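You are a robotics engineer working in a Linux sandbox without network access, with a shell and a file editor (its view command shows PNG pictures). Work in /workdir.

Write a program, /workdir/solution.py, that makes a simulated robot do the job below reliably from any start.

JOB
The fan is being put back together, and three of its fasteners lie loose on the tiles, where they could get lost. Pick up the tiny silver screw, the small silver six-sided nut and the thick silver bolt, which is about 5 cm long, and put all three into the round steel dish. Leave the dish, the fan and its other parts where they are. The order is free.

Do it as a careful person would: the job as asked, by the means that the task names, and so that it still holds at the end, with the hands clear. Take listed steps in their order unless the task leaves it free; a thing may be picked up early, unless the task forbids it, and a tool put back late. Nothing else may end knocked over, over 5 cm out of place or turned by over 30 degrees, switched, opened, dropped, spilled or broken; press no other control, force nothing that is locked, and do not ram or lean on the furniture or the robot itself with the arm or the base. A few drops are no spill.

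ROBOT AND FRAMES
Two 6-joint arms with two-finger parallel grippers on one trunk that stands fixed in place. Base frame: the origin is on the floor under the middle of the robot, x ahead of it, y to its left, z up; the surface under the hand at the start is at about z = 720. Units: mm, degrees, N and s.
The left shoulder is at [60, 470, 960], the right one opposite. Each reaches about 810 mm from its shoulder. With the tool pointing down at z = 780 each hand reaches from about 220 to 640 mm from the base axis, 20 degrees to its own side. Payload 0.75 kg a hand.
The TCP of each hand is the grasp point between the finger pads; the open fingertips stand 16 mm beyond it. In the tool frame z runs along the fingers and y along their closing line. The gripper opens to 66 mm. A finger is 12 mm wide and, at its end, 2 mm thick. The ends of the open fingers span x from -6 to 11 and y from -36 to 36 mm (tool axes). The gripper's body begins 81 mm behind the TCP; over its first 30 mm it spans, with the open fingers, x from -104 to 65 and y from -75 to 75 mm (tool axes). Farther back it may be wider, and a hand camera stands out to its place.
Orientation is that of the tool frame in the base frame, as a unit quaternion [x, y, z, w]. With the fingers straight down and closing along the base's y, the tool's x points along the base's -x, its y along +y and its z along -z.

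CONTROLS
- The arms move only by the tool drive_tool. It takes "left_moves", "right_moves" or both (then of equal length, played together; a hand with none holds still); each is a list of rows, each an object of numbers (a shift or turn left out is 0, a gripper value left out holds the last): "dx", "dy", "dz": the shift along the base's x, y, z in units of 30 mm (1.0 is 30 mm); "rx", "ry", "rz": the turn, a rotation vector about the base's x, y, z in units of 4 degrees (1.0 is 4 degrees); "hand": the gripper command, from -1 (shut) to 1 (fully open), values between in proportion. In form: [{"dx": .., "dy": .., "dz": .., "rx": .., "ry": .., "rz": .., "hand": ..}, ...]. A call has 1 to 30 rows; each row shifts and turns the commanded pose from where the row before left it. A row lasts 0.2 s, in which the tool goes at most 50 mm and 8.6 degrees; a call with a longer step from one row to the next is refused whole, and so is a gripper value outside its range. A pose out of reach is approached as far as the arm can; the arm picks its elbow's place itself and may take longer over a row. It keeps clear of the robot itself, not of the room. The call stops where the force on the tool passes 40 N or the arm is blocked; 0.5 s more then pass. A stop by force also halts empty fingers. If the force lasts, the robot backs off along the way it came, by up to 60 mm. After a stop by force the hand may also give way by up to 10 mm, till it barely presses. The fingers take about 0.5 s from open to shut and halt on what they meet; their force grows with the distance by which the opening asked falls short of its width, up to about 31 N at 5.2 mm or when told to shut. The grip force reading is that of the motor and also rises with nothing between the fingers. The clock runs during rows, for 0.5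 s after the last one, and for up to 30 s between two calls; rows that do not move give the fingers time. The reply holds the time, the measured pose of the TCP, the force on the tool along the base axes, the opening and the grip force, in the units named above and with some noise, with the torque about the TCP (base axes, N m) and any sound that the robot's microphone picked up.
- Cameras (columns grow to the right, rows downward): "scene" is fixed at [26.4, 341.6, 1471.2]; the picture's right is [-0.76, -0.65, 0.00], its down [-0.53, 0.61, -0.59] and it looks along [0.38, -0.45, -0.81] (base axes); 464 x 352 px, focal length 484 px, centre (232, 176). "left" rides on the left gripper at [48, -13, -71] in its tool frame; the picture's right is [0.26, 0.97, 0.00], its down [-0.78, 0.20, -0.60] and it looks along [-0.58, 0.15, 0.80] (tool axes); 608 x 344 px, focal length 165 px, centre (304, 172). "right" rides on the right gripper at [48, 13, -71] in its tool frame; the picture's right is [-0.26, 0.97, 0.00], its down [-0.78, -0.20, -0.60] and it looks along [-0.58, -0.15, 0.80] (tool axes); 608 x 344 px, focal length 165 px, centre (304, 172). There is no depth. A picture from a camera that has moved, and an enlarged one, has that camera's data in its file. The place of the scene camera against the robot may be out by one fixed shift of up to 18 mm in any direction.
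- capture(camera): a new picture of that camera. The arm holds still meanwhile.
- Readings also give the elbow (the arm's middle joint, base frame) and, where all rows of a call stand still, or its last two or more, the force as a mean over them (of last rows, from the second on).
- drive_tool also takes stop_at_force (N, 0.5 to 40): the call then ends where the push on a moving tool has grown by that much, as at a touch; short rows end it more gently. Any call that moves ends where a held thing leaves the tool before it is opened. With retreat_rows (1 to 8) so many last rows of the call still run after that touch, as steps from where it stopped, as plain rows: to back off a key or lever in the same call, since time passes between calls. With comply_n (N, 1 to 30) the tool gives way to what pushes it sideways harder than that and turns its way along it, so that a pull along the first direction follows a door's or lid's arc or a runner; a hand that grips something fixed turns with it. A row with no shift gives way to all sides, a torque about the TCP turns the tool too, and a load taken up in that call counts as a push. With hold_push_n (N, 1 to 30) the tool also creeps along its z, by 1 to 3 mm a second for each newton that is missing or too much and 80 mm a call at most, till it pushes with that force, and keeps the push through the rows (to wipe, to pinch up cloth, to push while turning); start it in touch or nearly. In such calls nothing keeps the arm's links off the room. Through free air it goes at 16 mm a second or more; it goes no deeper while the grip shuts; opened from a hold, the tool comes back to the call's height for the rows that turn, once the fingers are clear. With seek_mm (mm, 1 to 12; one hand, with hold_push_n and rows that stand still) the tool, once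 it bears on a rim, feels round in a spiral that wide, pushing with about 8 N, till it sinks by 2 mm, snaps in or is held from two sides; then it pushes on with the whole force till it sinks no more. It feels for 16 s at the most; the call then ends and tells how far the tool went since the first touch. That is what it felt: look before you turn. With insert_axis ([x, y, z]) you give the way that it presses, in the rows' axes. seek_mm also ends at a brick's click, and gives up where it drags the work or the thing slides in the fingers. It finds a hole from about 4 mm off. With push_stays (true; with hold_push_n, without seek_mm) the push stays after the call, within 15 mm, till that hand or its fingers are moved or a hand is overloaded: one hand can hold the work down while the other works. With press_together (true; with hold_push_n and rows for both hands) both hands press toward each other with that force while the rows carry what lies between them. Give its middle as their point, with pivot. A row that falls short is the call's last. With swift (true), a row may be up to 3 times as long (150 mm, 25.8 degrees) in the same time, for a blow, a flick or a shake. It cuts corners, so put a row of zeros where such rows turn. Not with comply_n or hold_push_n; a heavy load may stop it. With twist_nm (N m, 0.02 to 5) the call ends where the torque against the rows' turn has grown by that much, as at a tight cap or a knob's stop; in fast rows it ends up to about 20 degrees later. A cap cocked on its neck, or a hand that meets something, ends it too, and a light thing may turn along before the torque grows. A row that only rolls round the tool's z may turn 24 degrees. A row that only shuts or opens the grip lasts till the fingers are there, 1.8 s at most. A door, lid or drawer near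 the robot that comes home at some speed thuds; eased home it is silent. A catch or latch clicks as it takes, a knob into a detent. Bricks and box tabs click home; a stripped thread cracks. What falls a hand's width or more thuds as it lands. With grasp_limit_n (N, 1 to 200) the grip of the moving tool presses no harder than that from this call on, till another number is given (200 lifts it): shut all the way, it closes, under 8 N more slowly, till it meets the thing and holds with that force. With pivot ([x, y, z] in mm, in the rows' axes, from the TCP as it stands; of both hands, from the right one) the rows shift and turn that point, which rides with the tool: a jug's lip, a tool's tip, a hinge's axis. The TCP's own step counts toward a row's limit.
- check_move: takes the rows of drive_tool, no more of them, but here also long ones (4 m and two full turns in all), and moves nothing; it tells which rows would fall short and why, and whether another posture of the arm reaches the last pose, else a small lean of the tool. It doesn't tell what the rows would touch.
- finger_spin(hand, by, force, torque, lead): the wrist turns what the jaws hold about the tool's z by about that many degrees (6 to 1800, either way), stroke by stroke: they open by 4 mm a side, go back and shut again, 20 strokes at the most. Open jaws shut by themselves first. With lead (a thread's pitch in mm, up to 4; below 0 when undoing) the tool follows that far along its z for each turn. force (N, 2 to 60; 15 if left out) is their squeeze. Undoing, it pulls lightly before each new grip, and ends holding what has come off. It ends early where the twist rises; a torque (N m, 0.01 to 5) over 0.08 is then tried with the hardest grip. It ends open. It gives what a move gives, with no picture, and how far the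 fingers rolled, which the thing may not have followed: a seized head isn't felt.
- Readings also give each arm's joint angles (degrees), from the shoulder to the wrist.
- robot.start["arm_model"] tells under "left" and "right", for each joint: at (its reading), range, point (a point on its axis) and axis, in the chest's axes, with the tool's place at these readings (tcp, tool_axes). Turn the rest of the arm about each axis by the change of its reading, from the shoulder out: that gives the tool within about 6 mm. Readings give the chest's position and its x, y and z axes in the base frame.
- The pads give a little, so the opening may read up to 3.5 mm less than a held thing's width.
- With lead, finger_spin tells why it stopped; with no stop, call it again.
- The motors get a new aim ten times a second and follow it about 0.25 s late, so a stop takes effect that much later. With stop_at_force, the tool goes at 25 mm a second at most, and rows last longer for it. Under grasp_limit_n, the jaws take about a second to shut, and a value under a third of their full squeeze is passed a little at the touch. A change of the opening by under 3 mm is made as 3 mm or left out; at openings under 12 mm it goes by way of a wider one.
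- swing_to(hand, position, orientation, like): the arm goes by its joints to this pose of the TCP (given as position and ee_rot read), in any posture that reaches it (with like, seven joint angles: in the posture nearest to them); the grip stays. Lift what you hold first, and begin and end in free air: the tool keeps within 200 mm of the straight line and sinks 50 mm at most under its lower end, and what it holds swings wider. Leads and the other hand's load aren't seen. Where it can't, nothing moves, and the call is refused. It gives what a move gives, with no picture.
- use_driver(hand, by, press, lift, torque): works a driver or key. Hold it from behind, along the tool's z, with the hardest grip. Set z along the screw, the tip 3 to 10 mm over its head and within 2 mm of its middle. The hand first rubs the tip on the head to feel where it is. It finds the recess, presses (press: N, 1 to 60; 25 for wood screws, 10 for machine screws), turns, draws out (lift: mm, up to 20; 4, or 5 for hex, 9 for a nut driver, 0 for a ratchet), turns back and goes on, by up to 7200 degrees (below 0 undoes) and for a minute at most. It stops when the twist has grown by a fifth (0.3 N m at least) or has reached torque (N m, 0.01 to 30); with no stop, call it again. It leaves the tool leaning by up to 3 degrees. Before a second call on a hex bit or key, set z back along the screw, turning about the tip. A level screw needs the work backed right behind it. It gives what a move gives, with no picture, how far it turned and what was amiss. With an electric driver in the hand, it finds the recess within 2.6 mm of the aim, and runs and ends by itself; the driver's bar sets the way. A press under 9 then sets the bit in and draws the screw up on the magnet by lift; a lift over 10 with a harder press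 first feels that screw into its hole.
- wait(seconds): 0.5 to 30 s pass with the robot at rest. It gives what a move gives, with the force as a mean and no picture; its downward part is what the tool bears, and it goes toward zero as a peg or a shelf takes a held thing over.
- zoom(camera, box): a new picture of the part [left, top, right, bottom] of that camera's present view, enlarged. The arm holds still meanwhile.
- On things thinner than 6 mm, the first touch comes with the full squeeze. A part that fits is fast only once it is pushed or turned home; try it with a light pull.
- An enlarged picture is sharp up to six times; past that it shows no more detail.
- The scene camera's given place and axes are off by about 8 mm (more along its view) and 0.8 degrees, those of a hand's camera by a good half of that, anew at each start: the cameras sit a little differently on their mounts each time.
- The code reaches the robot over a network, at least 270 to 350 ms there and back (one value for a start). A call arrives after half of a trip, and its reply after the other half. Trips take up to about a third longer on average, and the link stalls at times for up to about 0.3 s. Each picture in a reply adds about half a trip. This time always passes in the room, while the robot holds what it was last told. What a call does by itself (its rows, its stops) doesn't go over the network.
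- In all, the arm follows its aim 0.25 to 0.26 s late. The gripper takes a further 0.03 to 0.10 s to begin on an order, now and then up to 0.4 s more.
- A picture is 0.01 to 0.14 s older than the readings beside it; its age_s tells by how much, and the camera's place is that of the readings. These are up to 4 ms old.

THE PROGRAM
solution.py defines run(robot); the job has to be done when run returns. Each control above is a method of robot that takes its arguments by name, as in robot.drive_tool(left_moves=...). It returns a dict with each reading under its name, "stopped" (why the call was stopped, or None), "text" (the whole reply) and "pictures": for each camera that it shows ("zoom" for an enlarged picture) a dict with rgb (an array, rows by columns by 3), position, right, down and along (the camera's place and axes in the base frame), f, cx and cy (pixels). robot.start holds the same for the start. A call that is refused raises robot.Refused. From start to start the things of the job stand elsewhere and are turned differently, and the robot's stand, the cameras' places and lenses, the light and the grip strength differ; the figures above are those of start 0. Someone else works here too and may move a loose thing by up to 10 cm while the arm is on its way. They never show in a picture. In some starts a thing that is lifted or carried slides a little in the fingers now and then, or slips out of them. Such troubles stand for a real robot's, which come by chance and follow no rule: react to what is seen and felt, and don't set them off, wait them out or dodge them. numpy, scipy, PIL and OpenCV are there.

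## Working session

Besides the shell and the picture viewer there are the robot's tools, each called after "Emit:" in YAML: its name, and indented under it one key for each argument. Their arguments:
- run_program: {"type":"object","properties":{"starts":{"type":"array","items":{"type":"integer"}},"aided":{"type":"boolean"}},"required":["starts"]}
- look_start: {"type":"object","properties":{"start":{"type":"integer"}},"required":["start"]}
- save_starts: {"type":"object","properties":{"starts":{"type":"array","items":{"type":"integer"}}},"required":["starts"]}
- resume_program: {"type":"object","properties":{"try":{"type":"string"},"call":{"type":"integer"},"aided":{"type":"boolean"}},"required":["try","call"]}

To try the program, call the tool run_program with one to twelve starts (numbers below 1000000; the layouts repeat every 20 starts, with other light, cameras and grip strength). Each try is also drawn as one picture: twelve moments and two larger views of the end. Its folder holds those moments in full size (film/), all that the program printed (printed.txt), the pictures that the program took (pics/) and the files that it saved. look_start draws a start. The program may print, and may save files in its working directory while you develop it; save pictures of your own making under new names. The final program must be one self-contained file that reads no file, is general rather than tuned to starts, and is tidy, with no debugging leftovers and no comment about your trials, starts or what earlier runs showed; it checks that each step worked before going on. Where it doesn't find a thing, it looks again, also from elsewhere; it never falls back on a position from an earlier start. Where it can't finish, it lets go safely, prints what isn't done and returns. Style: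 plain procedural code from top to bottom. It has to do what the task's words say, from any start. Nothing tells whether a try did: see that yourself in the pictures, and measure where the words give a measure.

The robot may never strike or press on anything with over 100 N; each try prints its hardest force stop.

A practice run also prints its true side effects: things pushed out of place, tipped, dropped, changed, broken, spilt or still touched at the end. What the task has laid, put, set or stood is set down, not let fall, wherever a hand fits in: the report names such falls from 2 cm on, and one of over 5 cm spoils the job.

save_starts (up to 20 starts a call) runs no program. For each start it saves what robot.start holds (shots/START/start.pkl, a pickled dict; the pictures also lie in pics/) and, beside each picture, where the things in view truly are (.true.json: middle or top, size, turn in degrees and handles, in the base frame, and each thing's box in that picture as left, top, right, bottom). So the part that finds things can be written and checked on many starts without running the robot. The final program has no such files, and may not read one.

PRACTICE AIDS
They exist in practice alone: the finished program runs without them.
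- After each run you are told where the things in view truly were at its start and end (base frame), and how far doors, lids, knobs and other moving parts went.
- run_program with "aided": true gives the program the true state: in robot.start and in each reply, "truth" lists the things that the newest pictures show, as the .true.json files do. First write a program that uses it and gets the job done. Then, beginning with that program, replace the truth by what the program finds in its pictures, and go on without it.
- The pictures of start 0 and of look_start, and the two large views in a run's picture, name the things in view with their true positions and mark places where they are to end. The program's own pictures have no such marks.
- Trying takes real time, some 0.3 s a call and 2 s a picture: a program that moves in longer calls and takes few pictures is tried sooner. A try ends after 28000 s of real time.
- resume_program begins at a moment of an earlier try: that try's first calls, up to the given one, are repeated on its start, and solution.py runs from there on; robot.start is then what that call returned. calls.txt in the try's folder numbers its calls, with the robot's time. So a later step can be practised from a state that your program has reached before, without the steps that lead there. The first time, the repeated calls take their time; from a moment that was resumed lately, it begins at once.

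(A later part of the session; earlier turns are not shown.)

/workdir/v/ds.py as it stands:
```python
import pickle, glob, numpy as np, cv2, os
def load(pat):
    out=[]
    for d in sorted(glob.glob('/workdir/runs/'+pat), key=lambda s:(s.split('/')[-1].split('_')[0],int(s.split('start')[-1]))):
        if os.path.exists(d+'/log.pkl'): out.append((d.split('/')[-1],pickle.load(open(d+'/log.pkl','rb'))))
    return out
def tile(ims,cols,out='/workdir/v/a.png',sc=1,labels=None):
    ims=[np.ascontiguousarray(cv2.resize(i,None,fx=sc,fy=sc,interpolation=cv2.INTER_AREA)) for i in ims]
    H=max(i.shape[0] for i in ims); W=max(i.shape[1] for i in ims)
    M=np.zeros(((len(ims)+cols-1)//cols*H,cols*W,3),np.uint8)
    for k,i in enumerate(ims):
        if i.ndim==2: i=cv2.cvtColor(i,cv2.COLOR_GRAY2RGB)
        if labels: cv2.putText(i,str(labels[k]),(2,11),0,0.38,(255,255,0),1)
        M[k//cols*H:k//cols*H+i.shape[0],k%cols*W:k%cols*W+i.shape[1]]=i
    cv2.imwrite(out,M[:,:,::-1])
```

View /workdir/v/a.png

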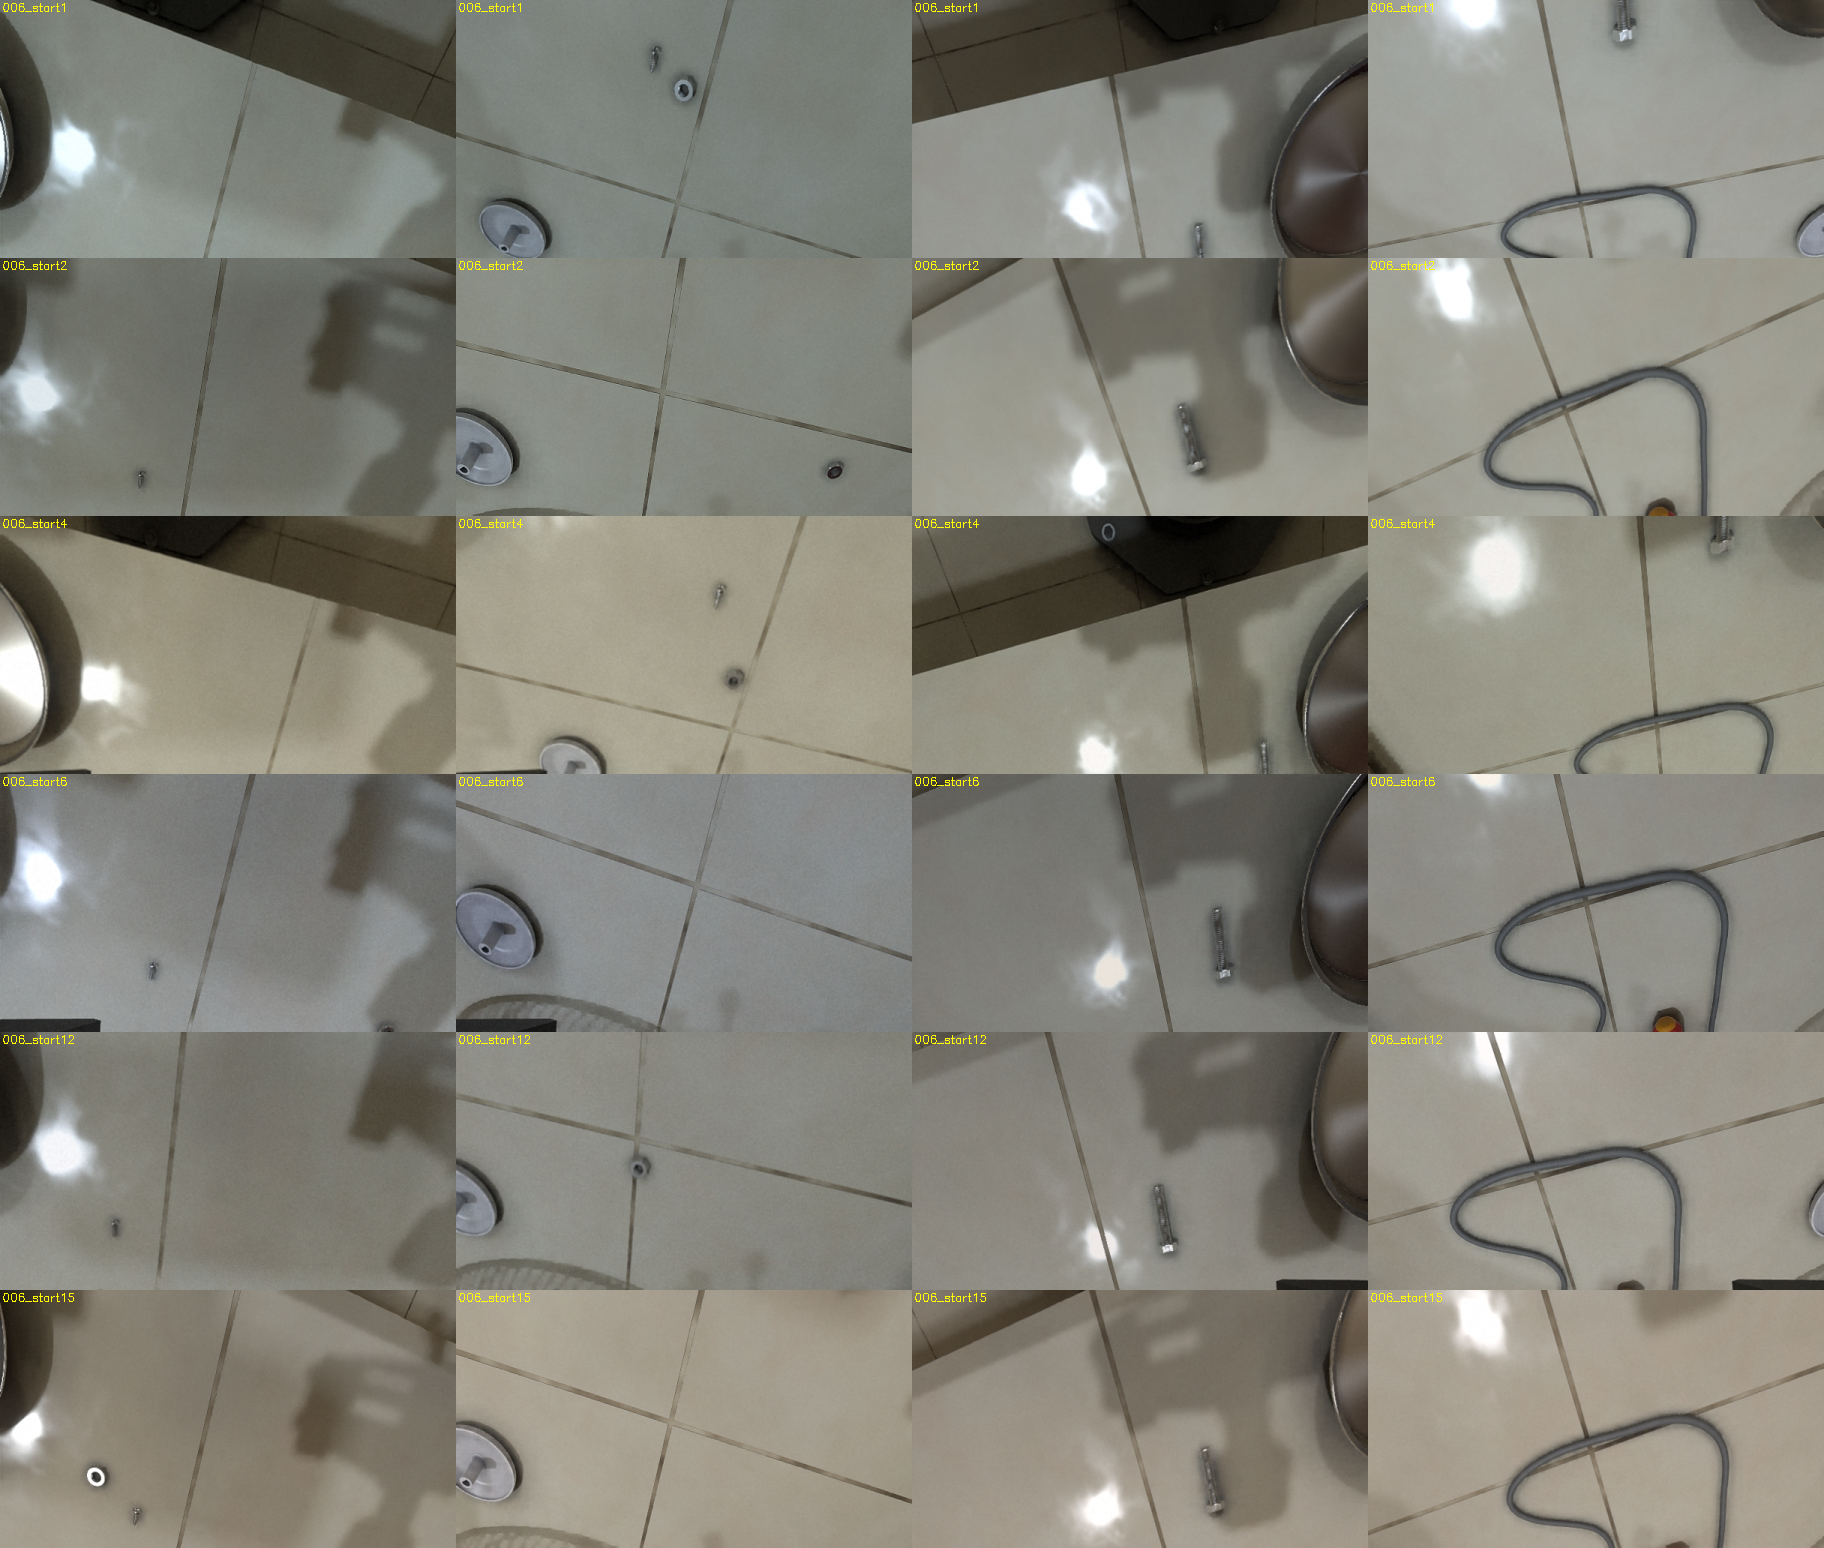

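View /workdir/v/b.png

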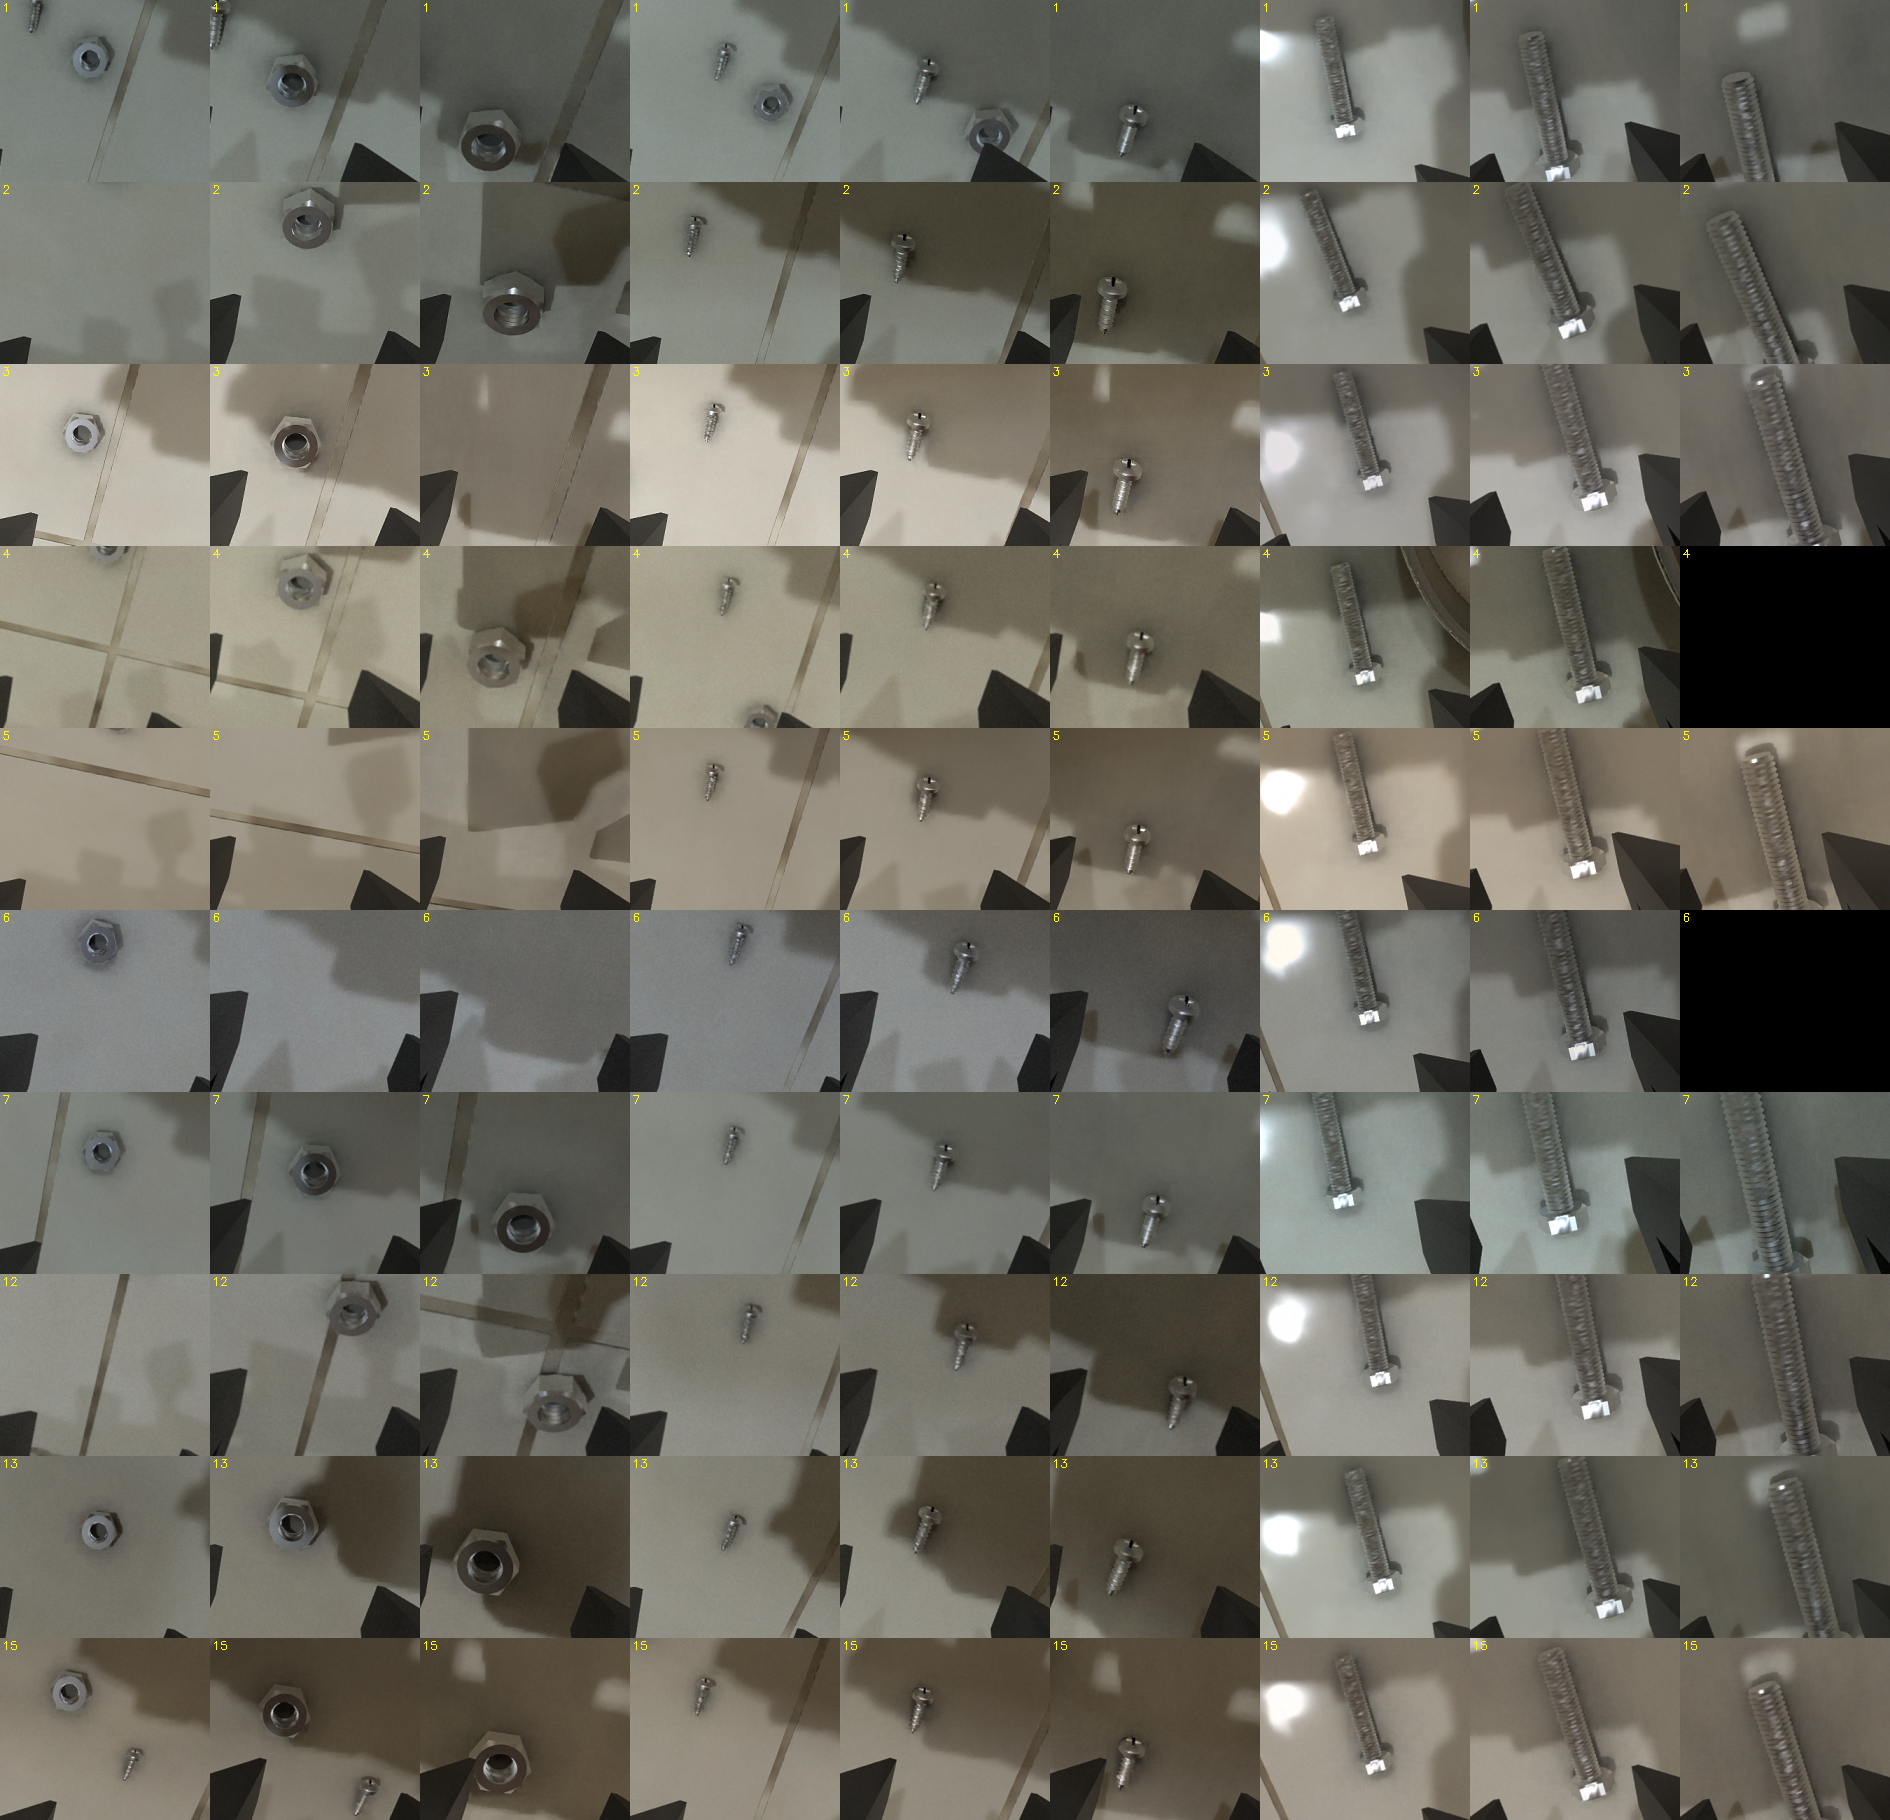

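```bash
cd /workdir/v; cat > cal.py <<'E'
from ds import *
from scipy.spatial.transform import Rotation as Rot
from scipy.optimize import least_squares
np.set_printoptions(precision=2,suppress=True,linewidth=200)
def proj(p,P):
    d=np.asarray(P,float)-p['position']; z=d@p['along']
    return np.stack([p['cx']+p['f']*(d@p['right'])/z,p['cy']+p['f']*(d@p['down'])/z],-1)
def tool(e):
    h=e['cam']; return np.array(e['state'][h+'_position']),Rot.from_quat(e['state'][h+'_ee_rot']).as_matrix(),e['state'][h+'_finger_gap']
def tips(e):
    p=e['pic']; t,R,g=tool(e)
    grey=cv2.GaussianBlur(p['rgb'].astype(np.float32).mean(2),(0,0),1)
    dark=(grey<0.5*np.percentile(grey,75)).astype(np.uint8)
    n,lab=cv2.connectedComponents(dark); out=[]
    for s in(-1,1):
        seed=proj(p,t+R@[2,s*(g/2+3),-6]).astype(int)
        seed=np.clip(seed,0,[607,343])
        k=lab[seed[1],seed[0]]
        v,u=np.nonzero(lab==k)
        a=proj(p,t+R@[6,s*g/2,16]); d=proj(p,t+R@[7,s*(g/2-0.5),16])-a
        i=np.argmax(u*d[0]+v*d[1]); out.append([u[i]+.5,v[i]+.5])
    return np.array(out,float)
def calib(e):
    p=e['pic']; t,R,g=tool(e); uv=tips(e)
    P=t+np.array([[6,-g/2,16],[6,g/2,16]])@R.T
    f=lambda s:(proj(p,P-R@s)-uv).ravel()
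    r=least_squares(f,np.zeros(3)); return r.x,r.fun,uv
if __name__=='__main__':
  ims=[]
  for n,L in load('006_*'):
    for e in L:
        if e['tag']=='calib':
            s,res,uv=calib(e); t,R,g=tool(e); print(n,e['cam'],s,res,R.T@(e['pic']['position']-t)+s)
        if e['tag']=='wide':
            p=dict(e['pic']); p['position']=p['position']+R@s; im=cv2.resize(p['rgb'],None,fx=1.5,fy=1.5)
            for sg in(-1,1):
                for zz in range(16,-60,-12):
                    for xx in range(-30,31,6):
                        if abs(xx)>12+(16-zz)*.4: continue
                        u=proj(p,t+R@[xx,sg*g/2,zz])*1.5
                        cv2.circle(im,(int(u[0]),int(u[1])),2,(255,0,0) if xx else (0,255,0),-1)
            ims.append(cv2.convertScaleAbs(im[130:,100:820],alpha=1.8))
  tile([ims[i] for i in (0,1,8,11)],2)
E
python3 cal.py
```

```text
006_start1 left [-0.51  6.26 -0.97] [-0.43  1.77  0.48 -1.97] [ 47.21  -6.73 -71.3 ]
006_start1 right [ 2.86  1.04 -6.71] [ 0.7   2.91 -0.64 -2.64] [ 51.7   13.53 -77.07]
006_start2 left [-3.33 -1.13  2.95] [ 0.53 -2.16 -0.59  2.41] [ 44.87 -13.   -67.55]
006_start2 right [  60.32   57.38 -102.19] [  9.84  41.95  -9.41 -40.1 ] [ 107.4    69.17 -172.78]
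006_start3 left [-2.69 -0.93  0.03] [-0.08  0.34  0.09 -0.38] [ 44.97 -13.69 -70.34]
006_start3 right [-6.11 -2.49 -2.75] [ 0.13  0.51 -0.11 -0.45] [ 43.51   9.75 -72.67]
006_start4 left [-3.07  4.61 -5.25] [ 0.09 -0.37 -0.1   0.41] [ 44.51  -8.2  -75.55]
006_start4 right [-2.49 -2.12 -4.39] [-0.16 -0.67  0.15  0.61] [ 46.44  10.21 -74.72]
006_start5 left [  2.07   1.37 -10.23] [-0.36  1.5   0.4  -1.65] [ 50.89 -11.29 -80.73]
006_start5 right [-0.6   2.01 -5.26] [-0.23 -0.92  0.2   0.83] [ 46.23  15.24 -75.03]
006_start6 left [-10.36  -0.35   6.82] [-0.15  0.6   0.17 -0.68] [ 37.58 -12.85 -63.97]
006_start6 right [  54.89   59.28 -101.48] [  8.76  36.82  -8.35 -35.12] [ 102.73   71.02 -171.99]
006_start7 left [-3.62 -2.34 -0.04] [ 0.03 -0.12 -0.03  0.14] [ 44.98 -14.69 -70.61]
006_start7 right [ -9.74   9.07 -14.84] [ -8.13 -30.51   7.37  27.66] [ 37.18  21.65 -84.8 ]
006_start12 left [-5.1  -1.09 -0.01] [ 0.04 -0.17 -0.05  0.19] [ 42.56 -13.32 -70.43]
006_start12 right [-6.92 -2.19  0.37] [-0.4  -1.59  0.36  1.42] [ 40.88   9.57 -69.12]
006_start13 left [ 1937700.45 -3660694.63 -7444944.99] [-38.  98.  38. -98.] [ 1937749.33 -3660707.19 -7445014.98]
006_start13 right [  77.71   63.95 -114.31] [  9.42  41.72  -9.04 -40.02] [ 125.07   76.76 -184.17]
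006_start15 left [ 0.3  -6.02 -3.01] [-0.14  0.57  0.15 -0.63] [ 48.53 -18.12 -73.38]
006_start15 right [  73.16   56.42 -112.12] [  6.95  30.34  -6.66 -29.07] [ 120.02   68.55 -182.17]
```

View /workdir/v/a.png

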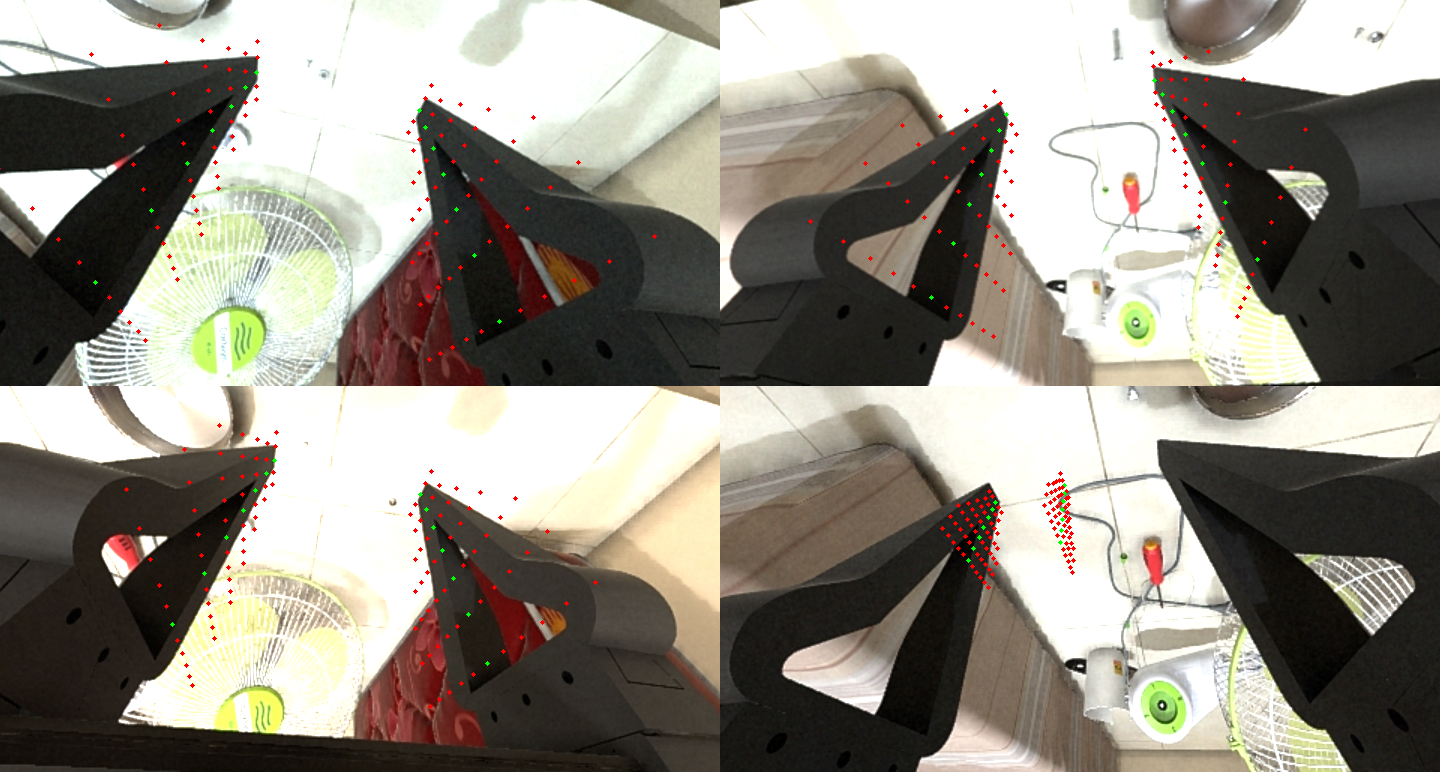

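```bash
cd /workdir/v; cat > cal.py <<'E'
from ds import *
from scipy.spatial.transform import Rotation as Rot
from scipy.optimize import least_squares
np.set_printoptions(precision=2,suppress=True,linewidth=200)
def proj(p,P):
    d=np.asarray(P,float)-p['position']; z=d@p['along']
    return np.stack([p['cx']+p['f']*(d@p['right'])/z,p['cy']+p['f']*(d@p['down'])/z],-1)
def tool(e):
    h=e['cam']; return np.array(e['state'][h+'_position']),Rot.from_quat(e['state'][h+'_ee_rot']).as_matrix(),e['state'][h+'_finger_gap']
def tips(e):
    p=e['pic']; t,R,g=tool(e)
    grey=cv2.GaussianBlur(p['rgb'].astype(np.float32).mean(2),(0,0),1)
    dark=(grey<0.45*np.percentile(grey,75)).astype(np.uint8)
    dark=cv2.morphologyEx(dark,cv2.MORPH_OPEN,np.ones((3,3)))
    n,lab=cv2.connectedComponents(dark); out=[]
    for s,part in((-1,lab[200:,:200]),(1,lab[200:,-200:])):
        k=np.bincount(part[part>0]).argmax()
        v,u=np.nonzero(lab==k)
        a=proj(p,t+R@[6,s*g/2,16]); d=proj(p,t+R@[7,s*(g/2-0.7),16])-a
        i=np.argmax(u*d[0]+v*d[1]); out.append([u[i]+.5,v[i]+.5])
    return np.array(out,float)
def calib(e):
    p=e['pic']; t,R,g=tool(e); uv=tips(e)
    P=t+np.array([[6,-g/2,16],[6,g/2,16]])@R.T
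    f=lambda s:(proj(p,P-R@s)-uv).ravel()
    r=least_squares(f,np.zeros(3)); return r.x,r.fun,uv
def dataset(pat):
    out=[]
    for n,L in load(pat):
        S={e['cam']:calib(e)[0] for e in L if e['tag']=='calib'}
        for e in L:
            if 'pic' in e and e['cam'] in S:
                t,R,g=tool(e); e['pic']=dict(e['pic']); e['pic']['position']=e['pic']['position']+R@S[e['cam']]
                e['pic'].update(tcp=t,axes=R,gap=g)
                e['run']=n; e['T']=L[0].get('T'); out.append(e)
    return out
def topview(p,c,half,z,res):
    g=np.arange(-half,half,res)+res/2
    X,Y=np.meshgrid(c[0]+g,c[1]+g,indexing='ij')
    uv=proj(p,np.stack([X,Y,np.full_like(X,z)],-1)).astype(np.float32)-.5
    return cv2.remap(p['rgb'],uv[...,0],uv[...,1],cv2.INTER_LINEAR)
if __name__=='__main__':
  for n,L in load('006_*'):
    print(n,*[(calib(e)[0],abs(calib(e)[1]).max().round(1)) for e in L if e['tag']=='calib'])
E
python3 cal.py; cat > f1.py <<'E'
from cal import *
E=dataset('006_*')
G=lambda a,s:cv2.GaussianBlur(a,(0,0),s)
ims=[]
sel=[e for e in E if e['tag']=='close' and e['run'].split('start')[1] in('4','12','6') and e['height'] in(110,18) ]
res=.2
for e in sel:
    im=topview(e['pic'],e['T'][e['name']],32,724,res)
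    L=np.log(im.astype(np.float32).mean(2)+25)
    dog=G(L,.25/res)-G(L,.5/res)
    f1=G(np.abs(dog),.8/res)
    S=G(L,.25/res); gy,gx=np.gradient(S); gx/=res; gy/=res
    a,b,c=G(gx*gx,1./res),G(gx*gy,1./res),G(gy*gy,1./res)
    l2=np.sqrt(np.maximum((a+c)/2-np.sqrt(((a-c)/2)**2+b*b),0))
    cm=lambda a,m:cv2.applyColorMap(np.clip(a/m*255,0,255).astype(np.uint8),cv2.COLORMAP_TURBO)[:,:,::-1]
    ims+=[im,cm(f1,.04),cm(l2,.15)]
tile(ims,9,sc=.62)
E
python3 f1.py
```

```text
006_start1 (array([12.55,  5.47,  5.87]), np.float64(93.7)) (array([ 3.18,  1.12, -7.04]), np.float64(2.6))
006_start2 (array([-3.2 , -1.09,  2.85]), np.float64(1.8)) (array([-2.45, -0.81,  1.68]), np.float64(0.7))
006_start3 (array([-2.48, -0.91, -0.07]), np.float64(0.6)) (array([-5.85, -2.43, -3.04]), np.float64(0.2))
006_start4 (array([-3.03,  4.46, -5.23]), np.float64(0.9)) (array([-2.48, -2.19, -4.2 ]), np.float64(0.1))
006_start5 (array([  2.07,   1.37, -10.23]), np.float64(1.7)) (array([-0.42,  2.14, -5.36]), np.float64(1.1))
006_start6 (array([-10.25,  -0.44,   6.68]), np.float64(0.3)) (array([-3.68,  1.45, -0.01]), np.float64(0.8))
006_start7 (array([-3.62, -2.34, -0.04]), np.float64(0.1)) (array([ -9.66,   8.93, -14.75]), np.float64(31.0))
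006_start12 (array([-5.  , -1.11,  0.07]), np.float64(0.1)) (array([ 24.98,  24.84, -47.52]), np.float64(46.9))
006_start13 (array([ 2.85,  3.49, 10.93]), np.float64(88.0)) (array([ 55.82,  45.04, -80.62]), np.float64(35.6))
006_start15 (array([ 0.38, -6.04, -3.01]), np.float64(0.2)) (array([ 5.66,  0.07, -4.87]), np.float64(1.3))
```

View /workdir/v/a.png

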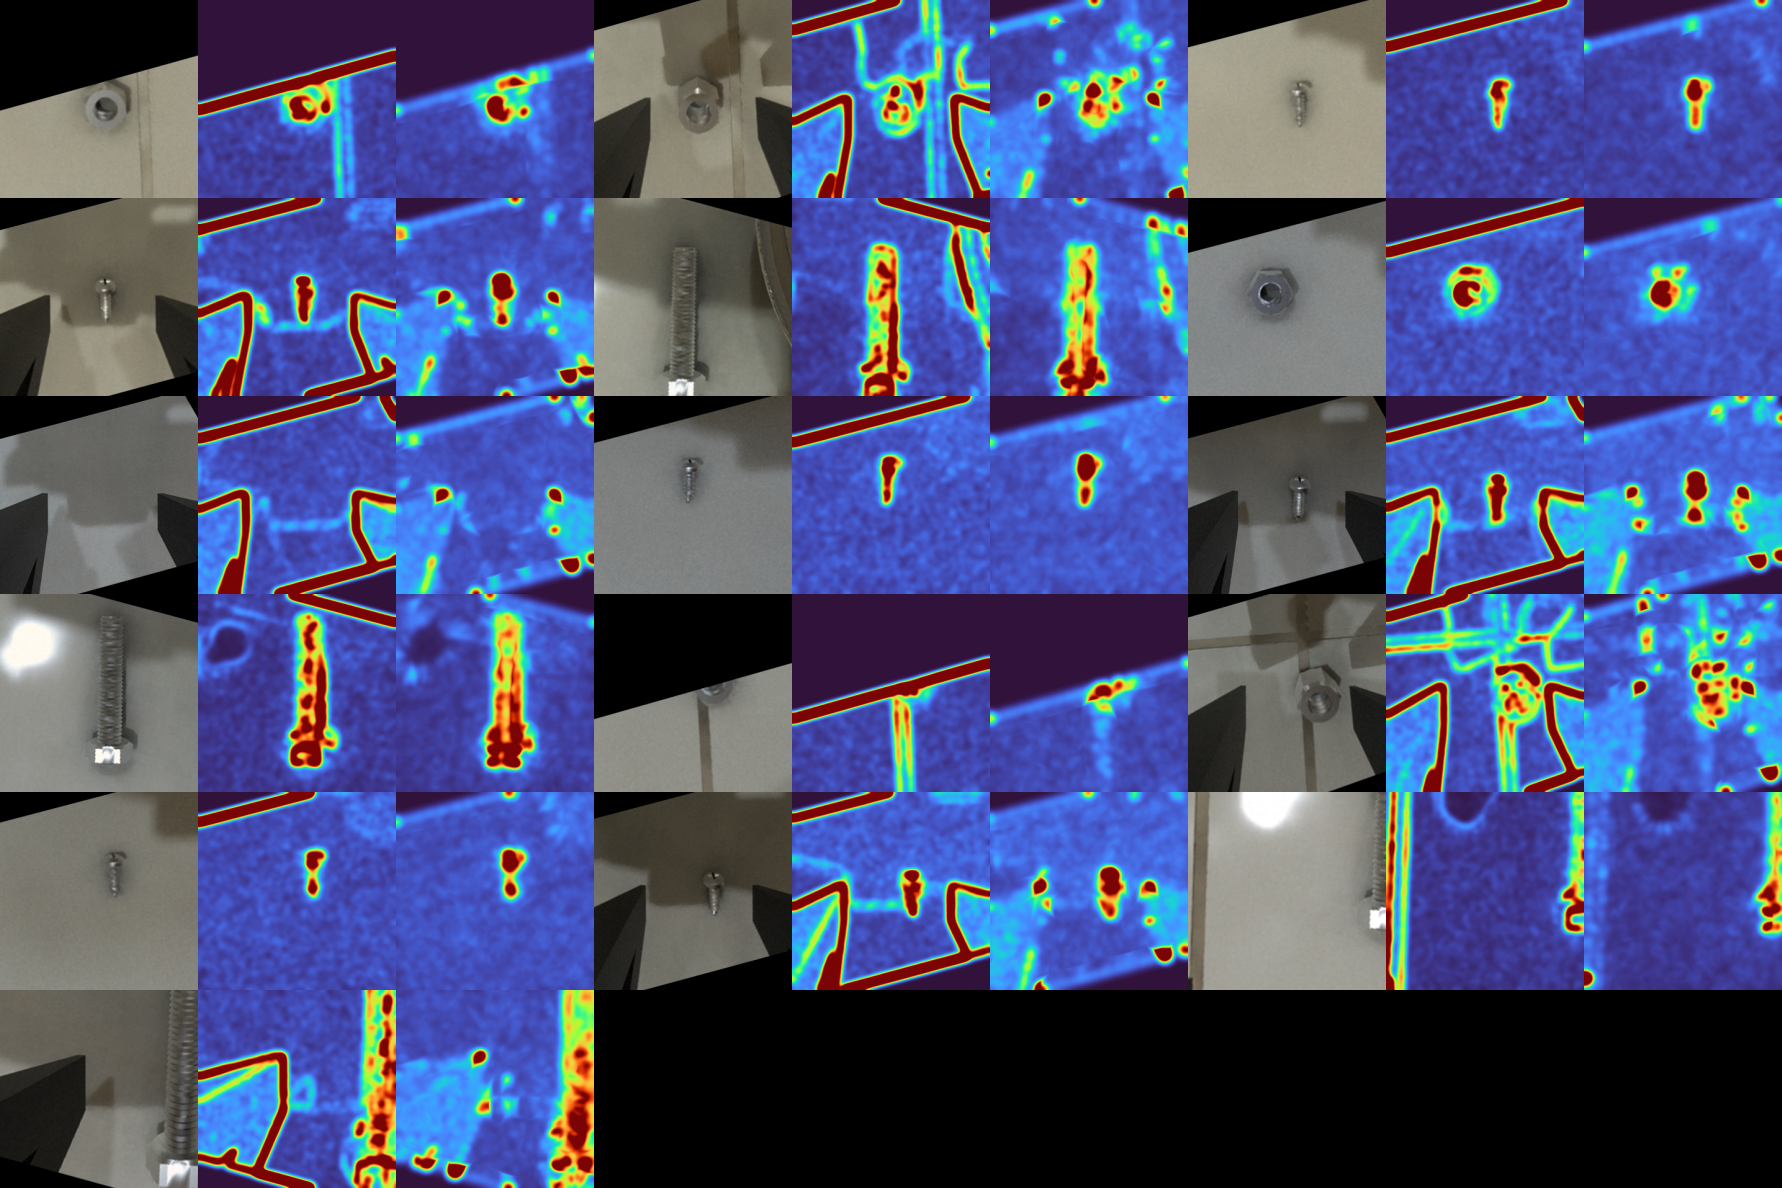

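```bash
cd /workdir/v; python3 -c "
from cal import *
ims=[]
for n,L in load('006_*'):
  for e in L:
    if e['tag']=='calib':
        s,r,uv=calib(e)
        if abs(r).max()>2.5:
            im=e['pic']['rgb'].copy()
            for u in uv: cv2.circle(im,(int(u[0]),int(u[1])),5,(255,0,0),1)
            ims.append(im); g=im.mean(2); print(np.percentile(g,[5,15,25,50,75]))
tile(ims,3,sc=.7)
ims=[];lb=[]
for n,L in load('006_*'):
  if n.split('start')[1] in ('1','2','4','6','12','15'):
   for e in L:
    if e['tag']=='dish': ims.append(e['pic']['rgb'][:230,70:540]); lb.append(n)
tile(ims,4,out='b.png',sc=.8,labels=lb)
"
```

```text
[ 24.33 118.33 127.33 132.   135.67]
[ 25.67  72.   142.33 159.67 163.33]
[ 30.    70.   129.33 156.   161.33]
[ 21.33 101.   135.67 143.67 146.67]
[ 27.33 127.67 133.   146.   151.33]
[ 34.   115.67 160.67 165.33 168.33]
```

View /workdir/v/a.png

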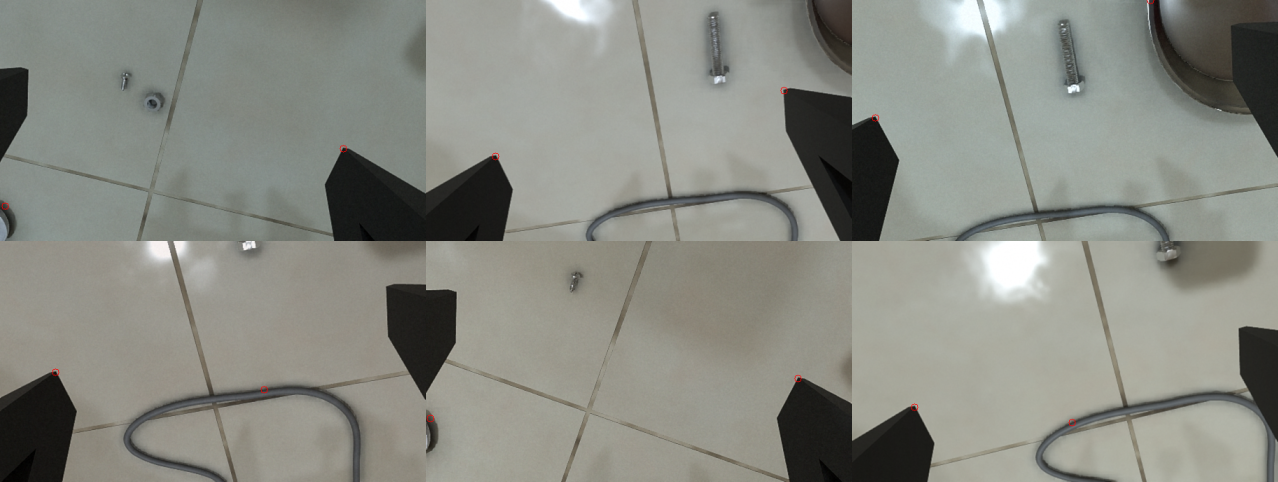

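View /workdir/v/b.png

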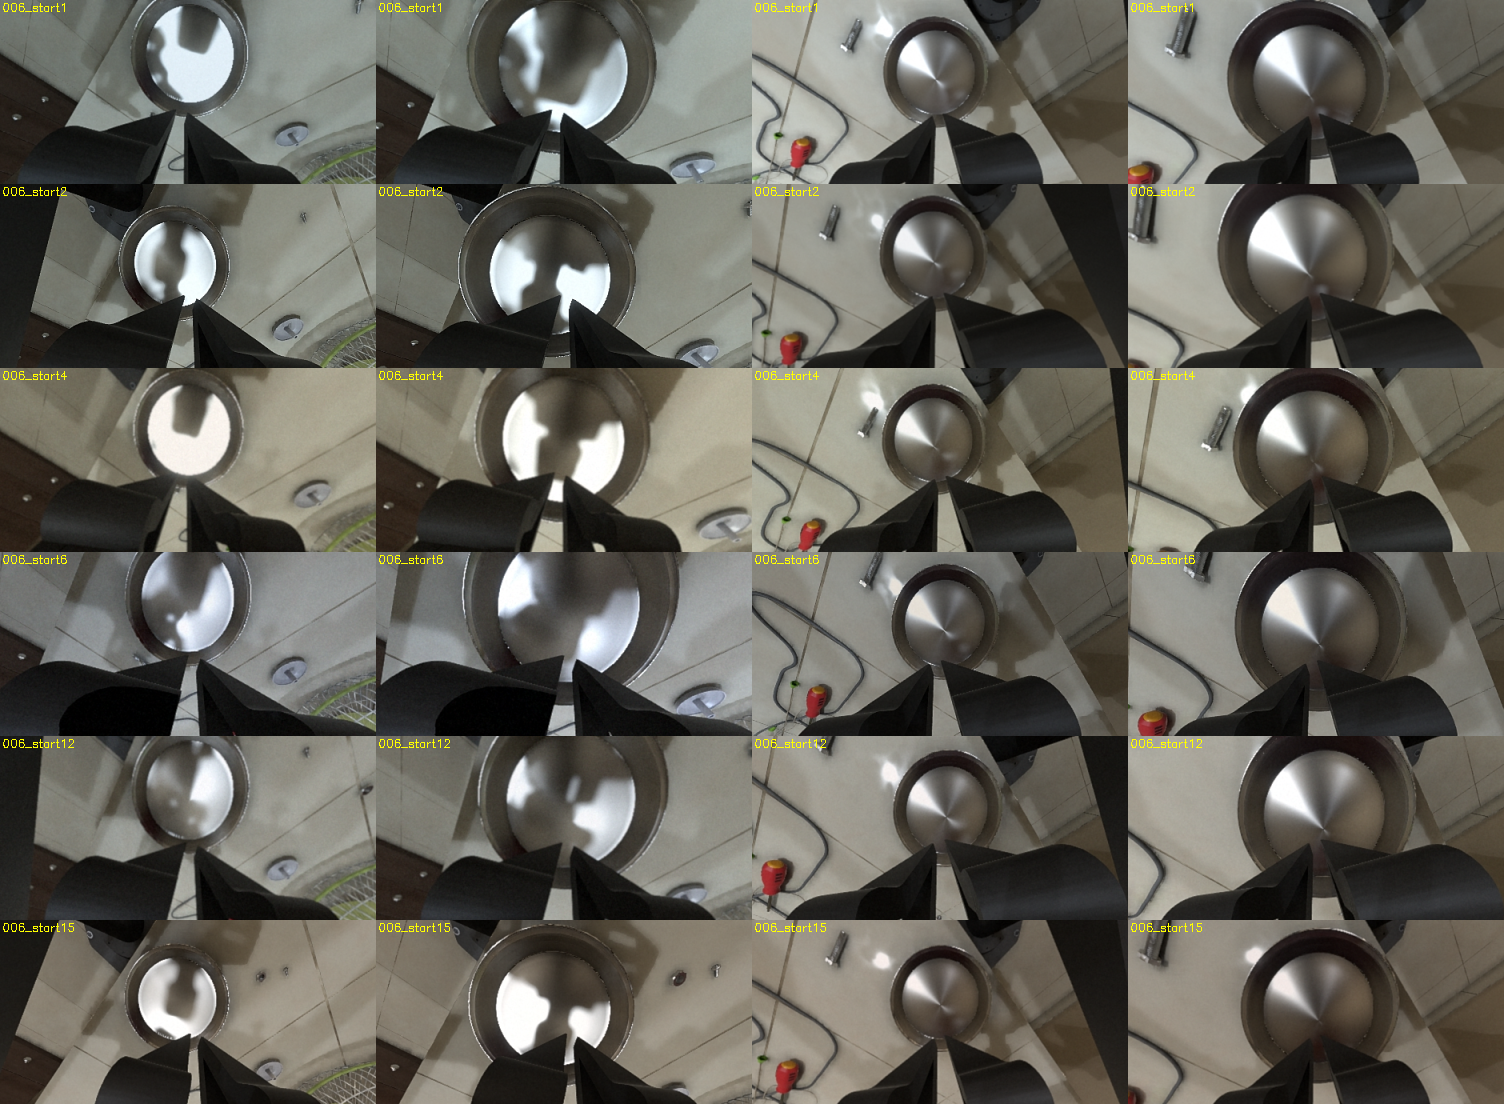

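```bash
cd /workdir/v; cat > map.py <<'E'
from cal import *
ims=[]
for s,c in ((2,'left'),(19,'left'),(6,'left'),(2,'right'),(6,'scene'),(2,'scene')):
    d=pickle.load(open(f'../shots/{s}/start.pkl','rb')); p=d['pictures'][c]
    X,Y=np.meshgrid(np.arange(900,100,-2.),np.arange(750,-550,-2.),indexing='ij')
    P=np.stack([X,Y,0*X+720],-1); uv=proj(p,P).astype(np.float32); uv[(P-p['position'])@p['along']<0]=-9
    im=cv2.convertScaleAbs(cv2.remap(p['rgb'],uv[...,0],uv[...,1],1),alpha=1.3)
    for x in range(200,900,100): cv2.line(im,(0,(900-x)//2),(12,(900-x)//2),(0,255,255)); cv2.putText(im,str(x),(14,(900-x)//2+4),0,.35,(0,255,255))
    for y in range(-500,800,100):
        cv2.putText(im,str(y),((750-y)//2-10,395),0,.35,(0,255,255))
        for x in range(200,900,100): cv2.circle(im,((750-y)//2,(900-x)//2),1,(0,0,255),-1)
    ims.append(im)
tile(ims,3,sc=.9)
E
python3 map.py
```

```text
(no output)
```

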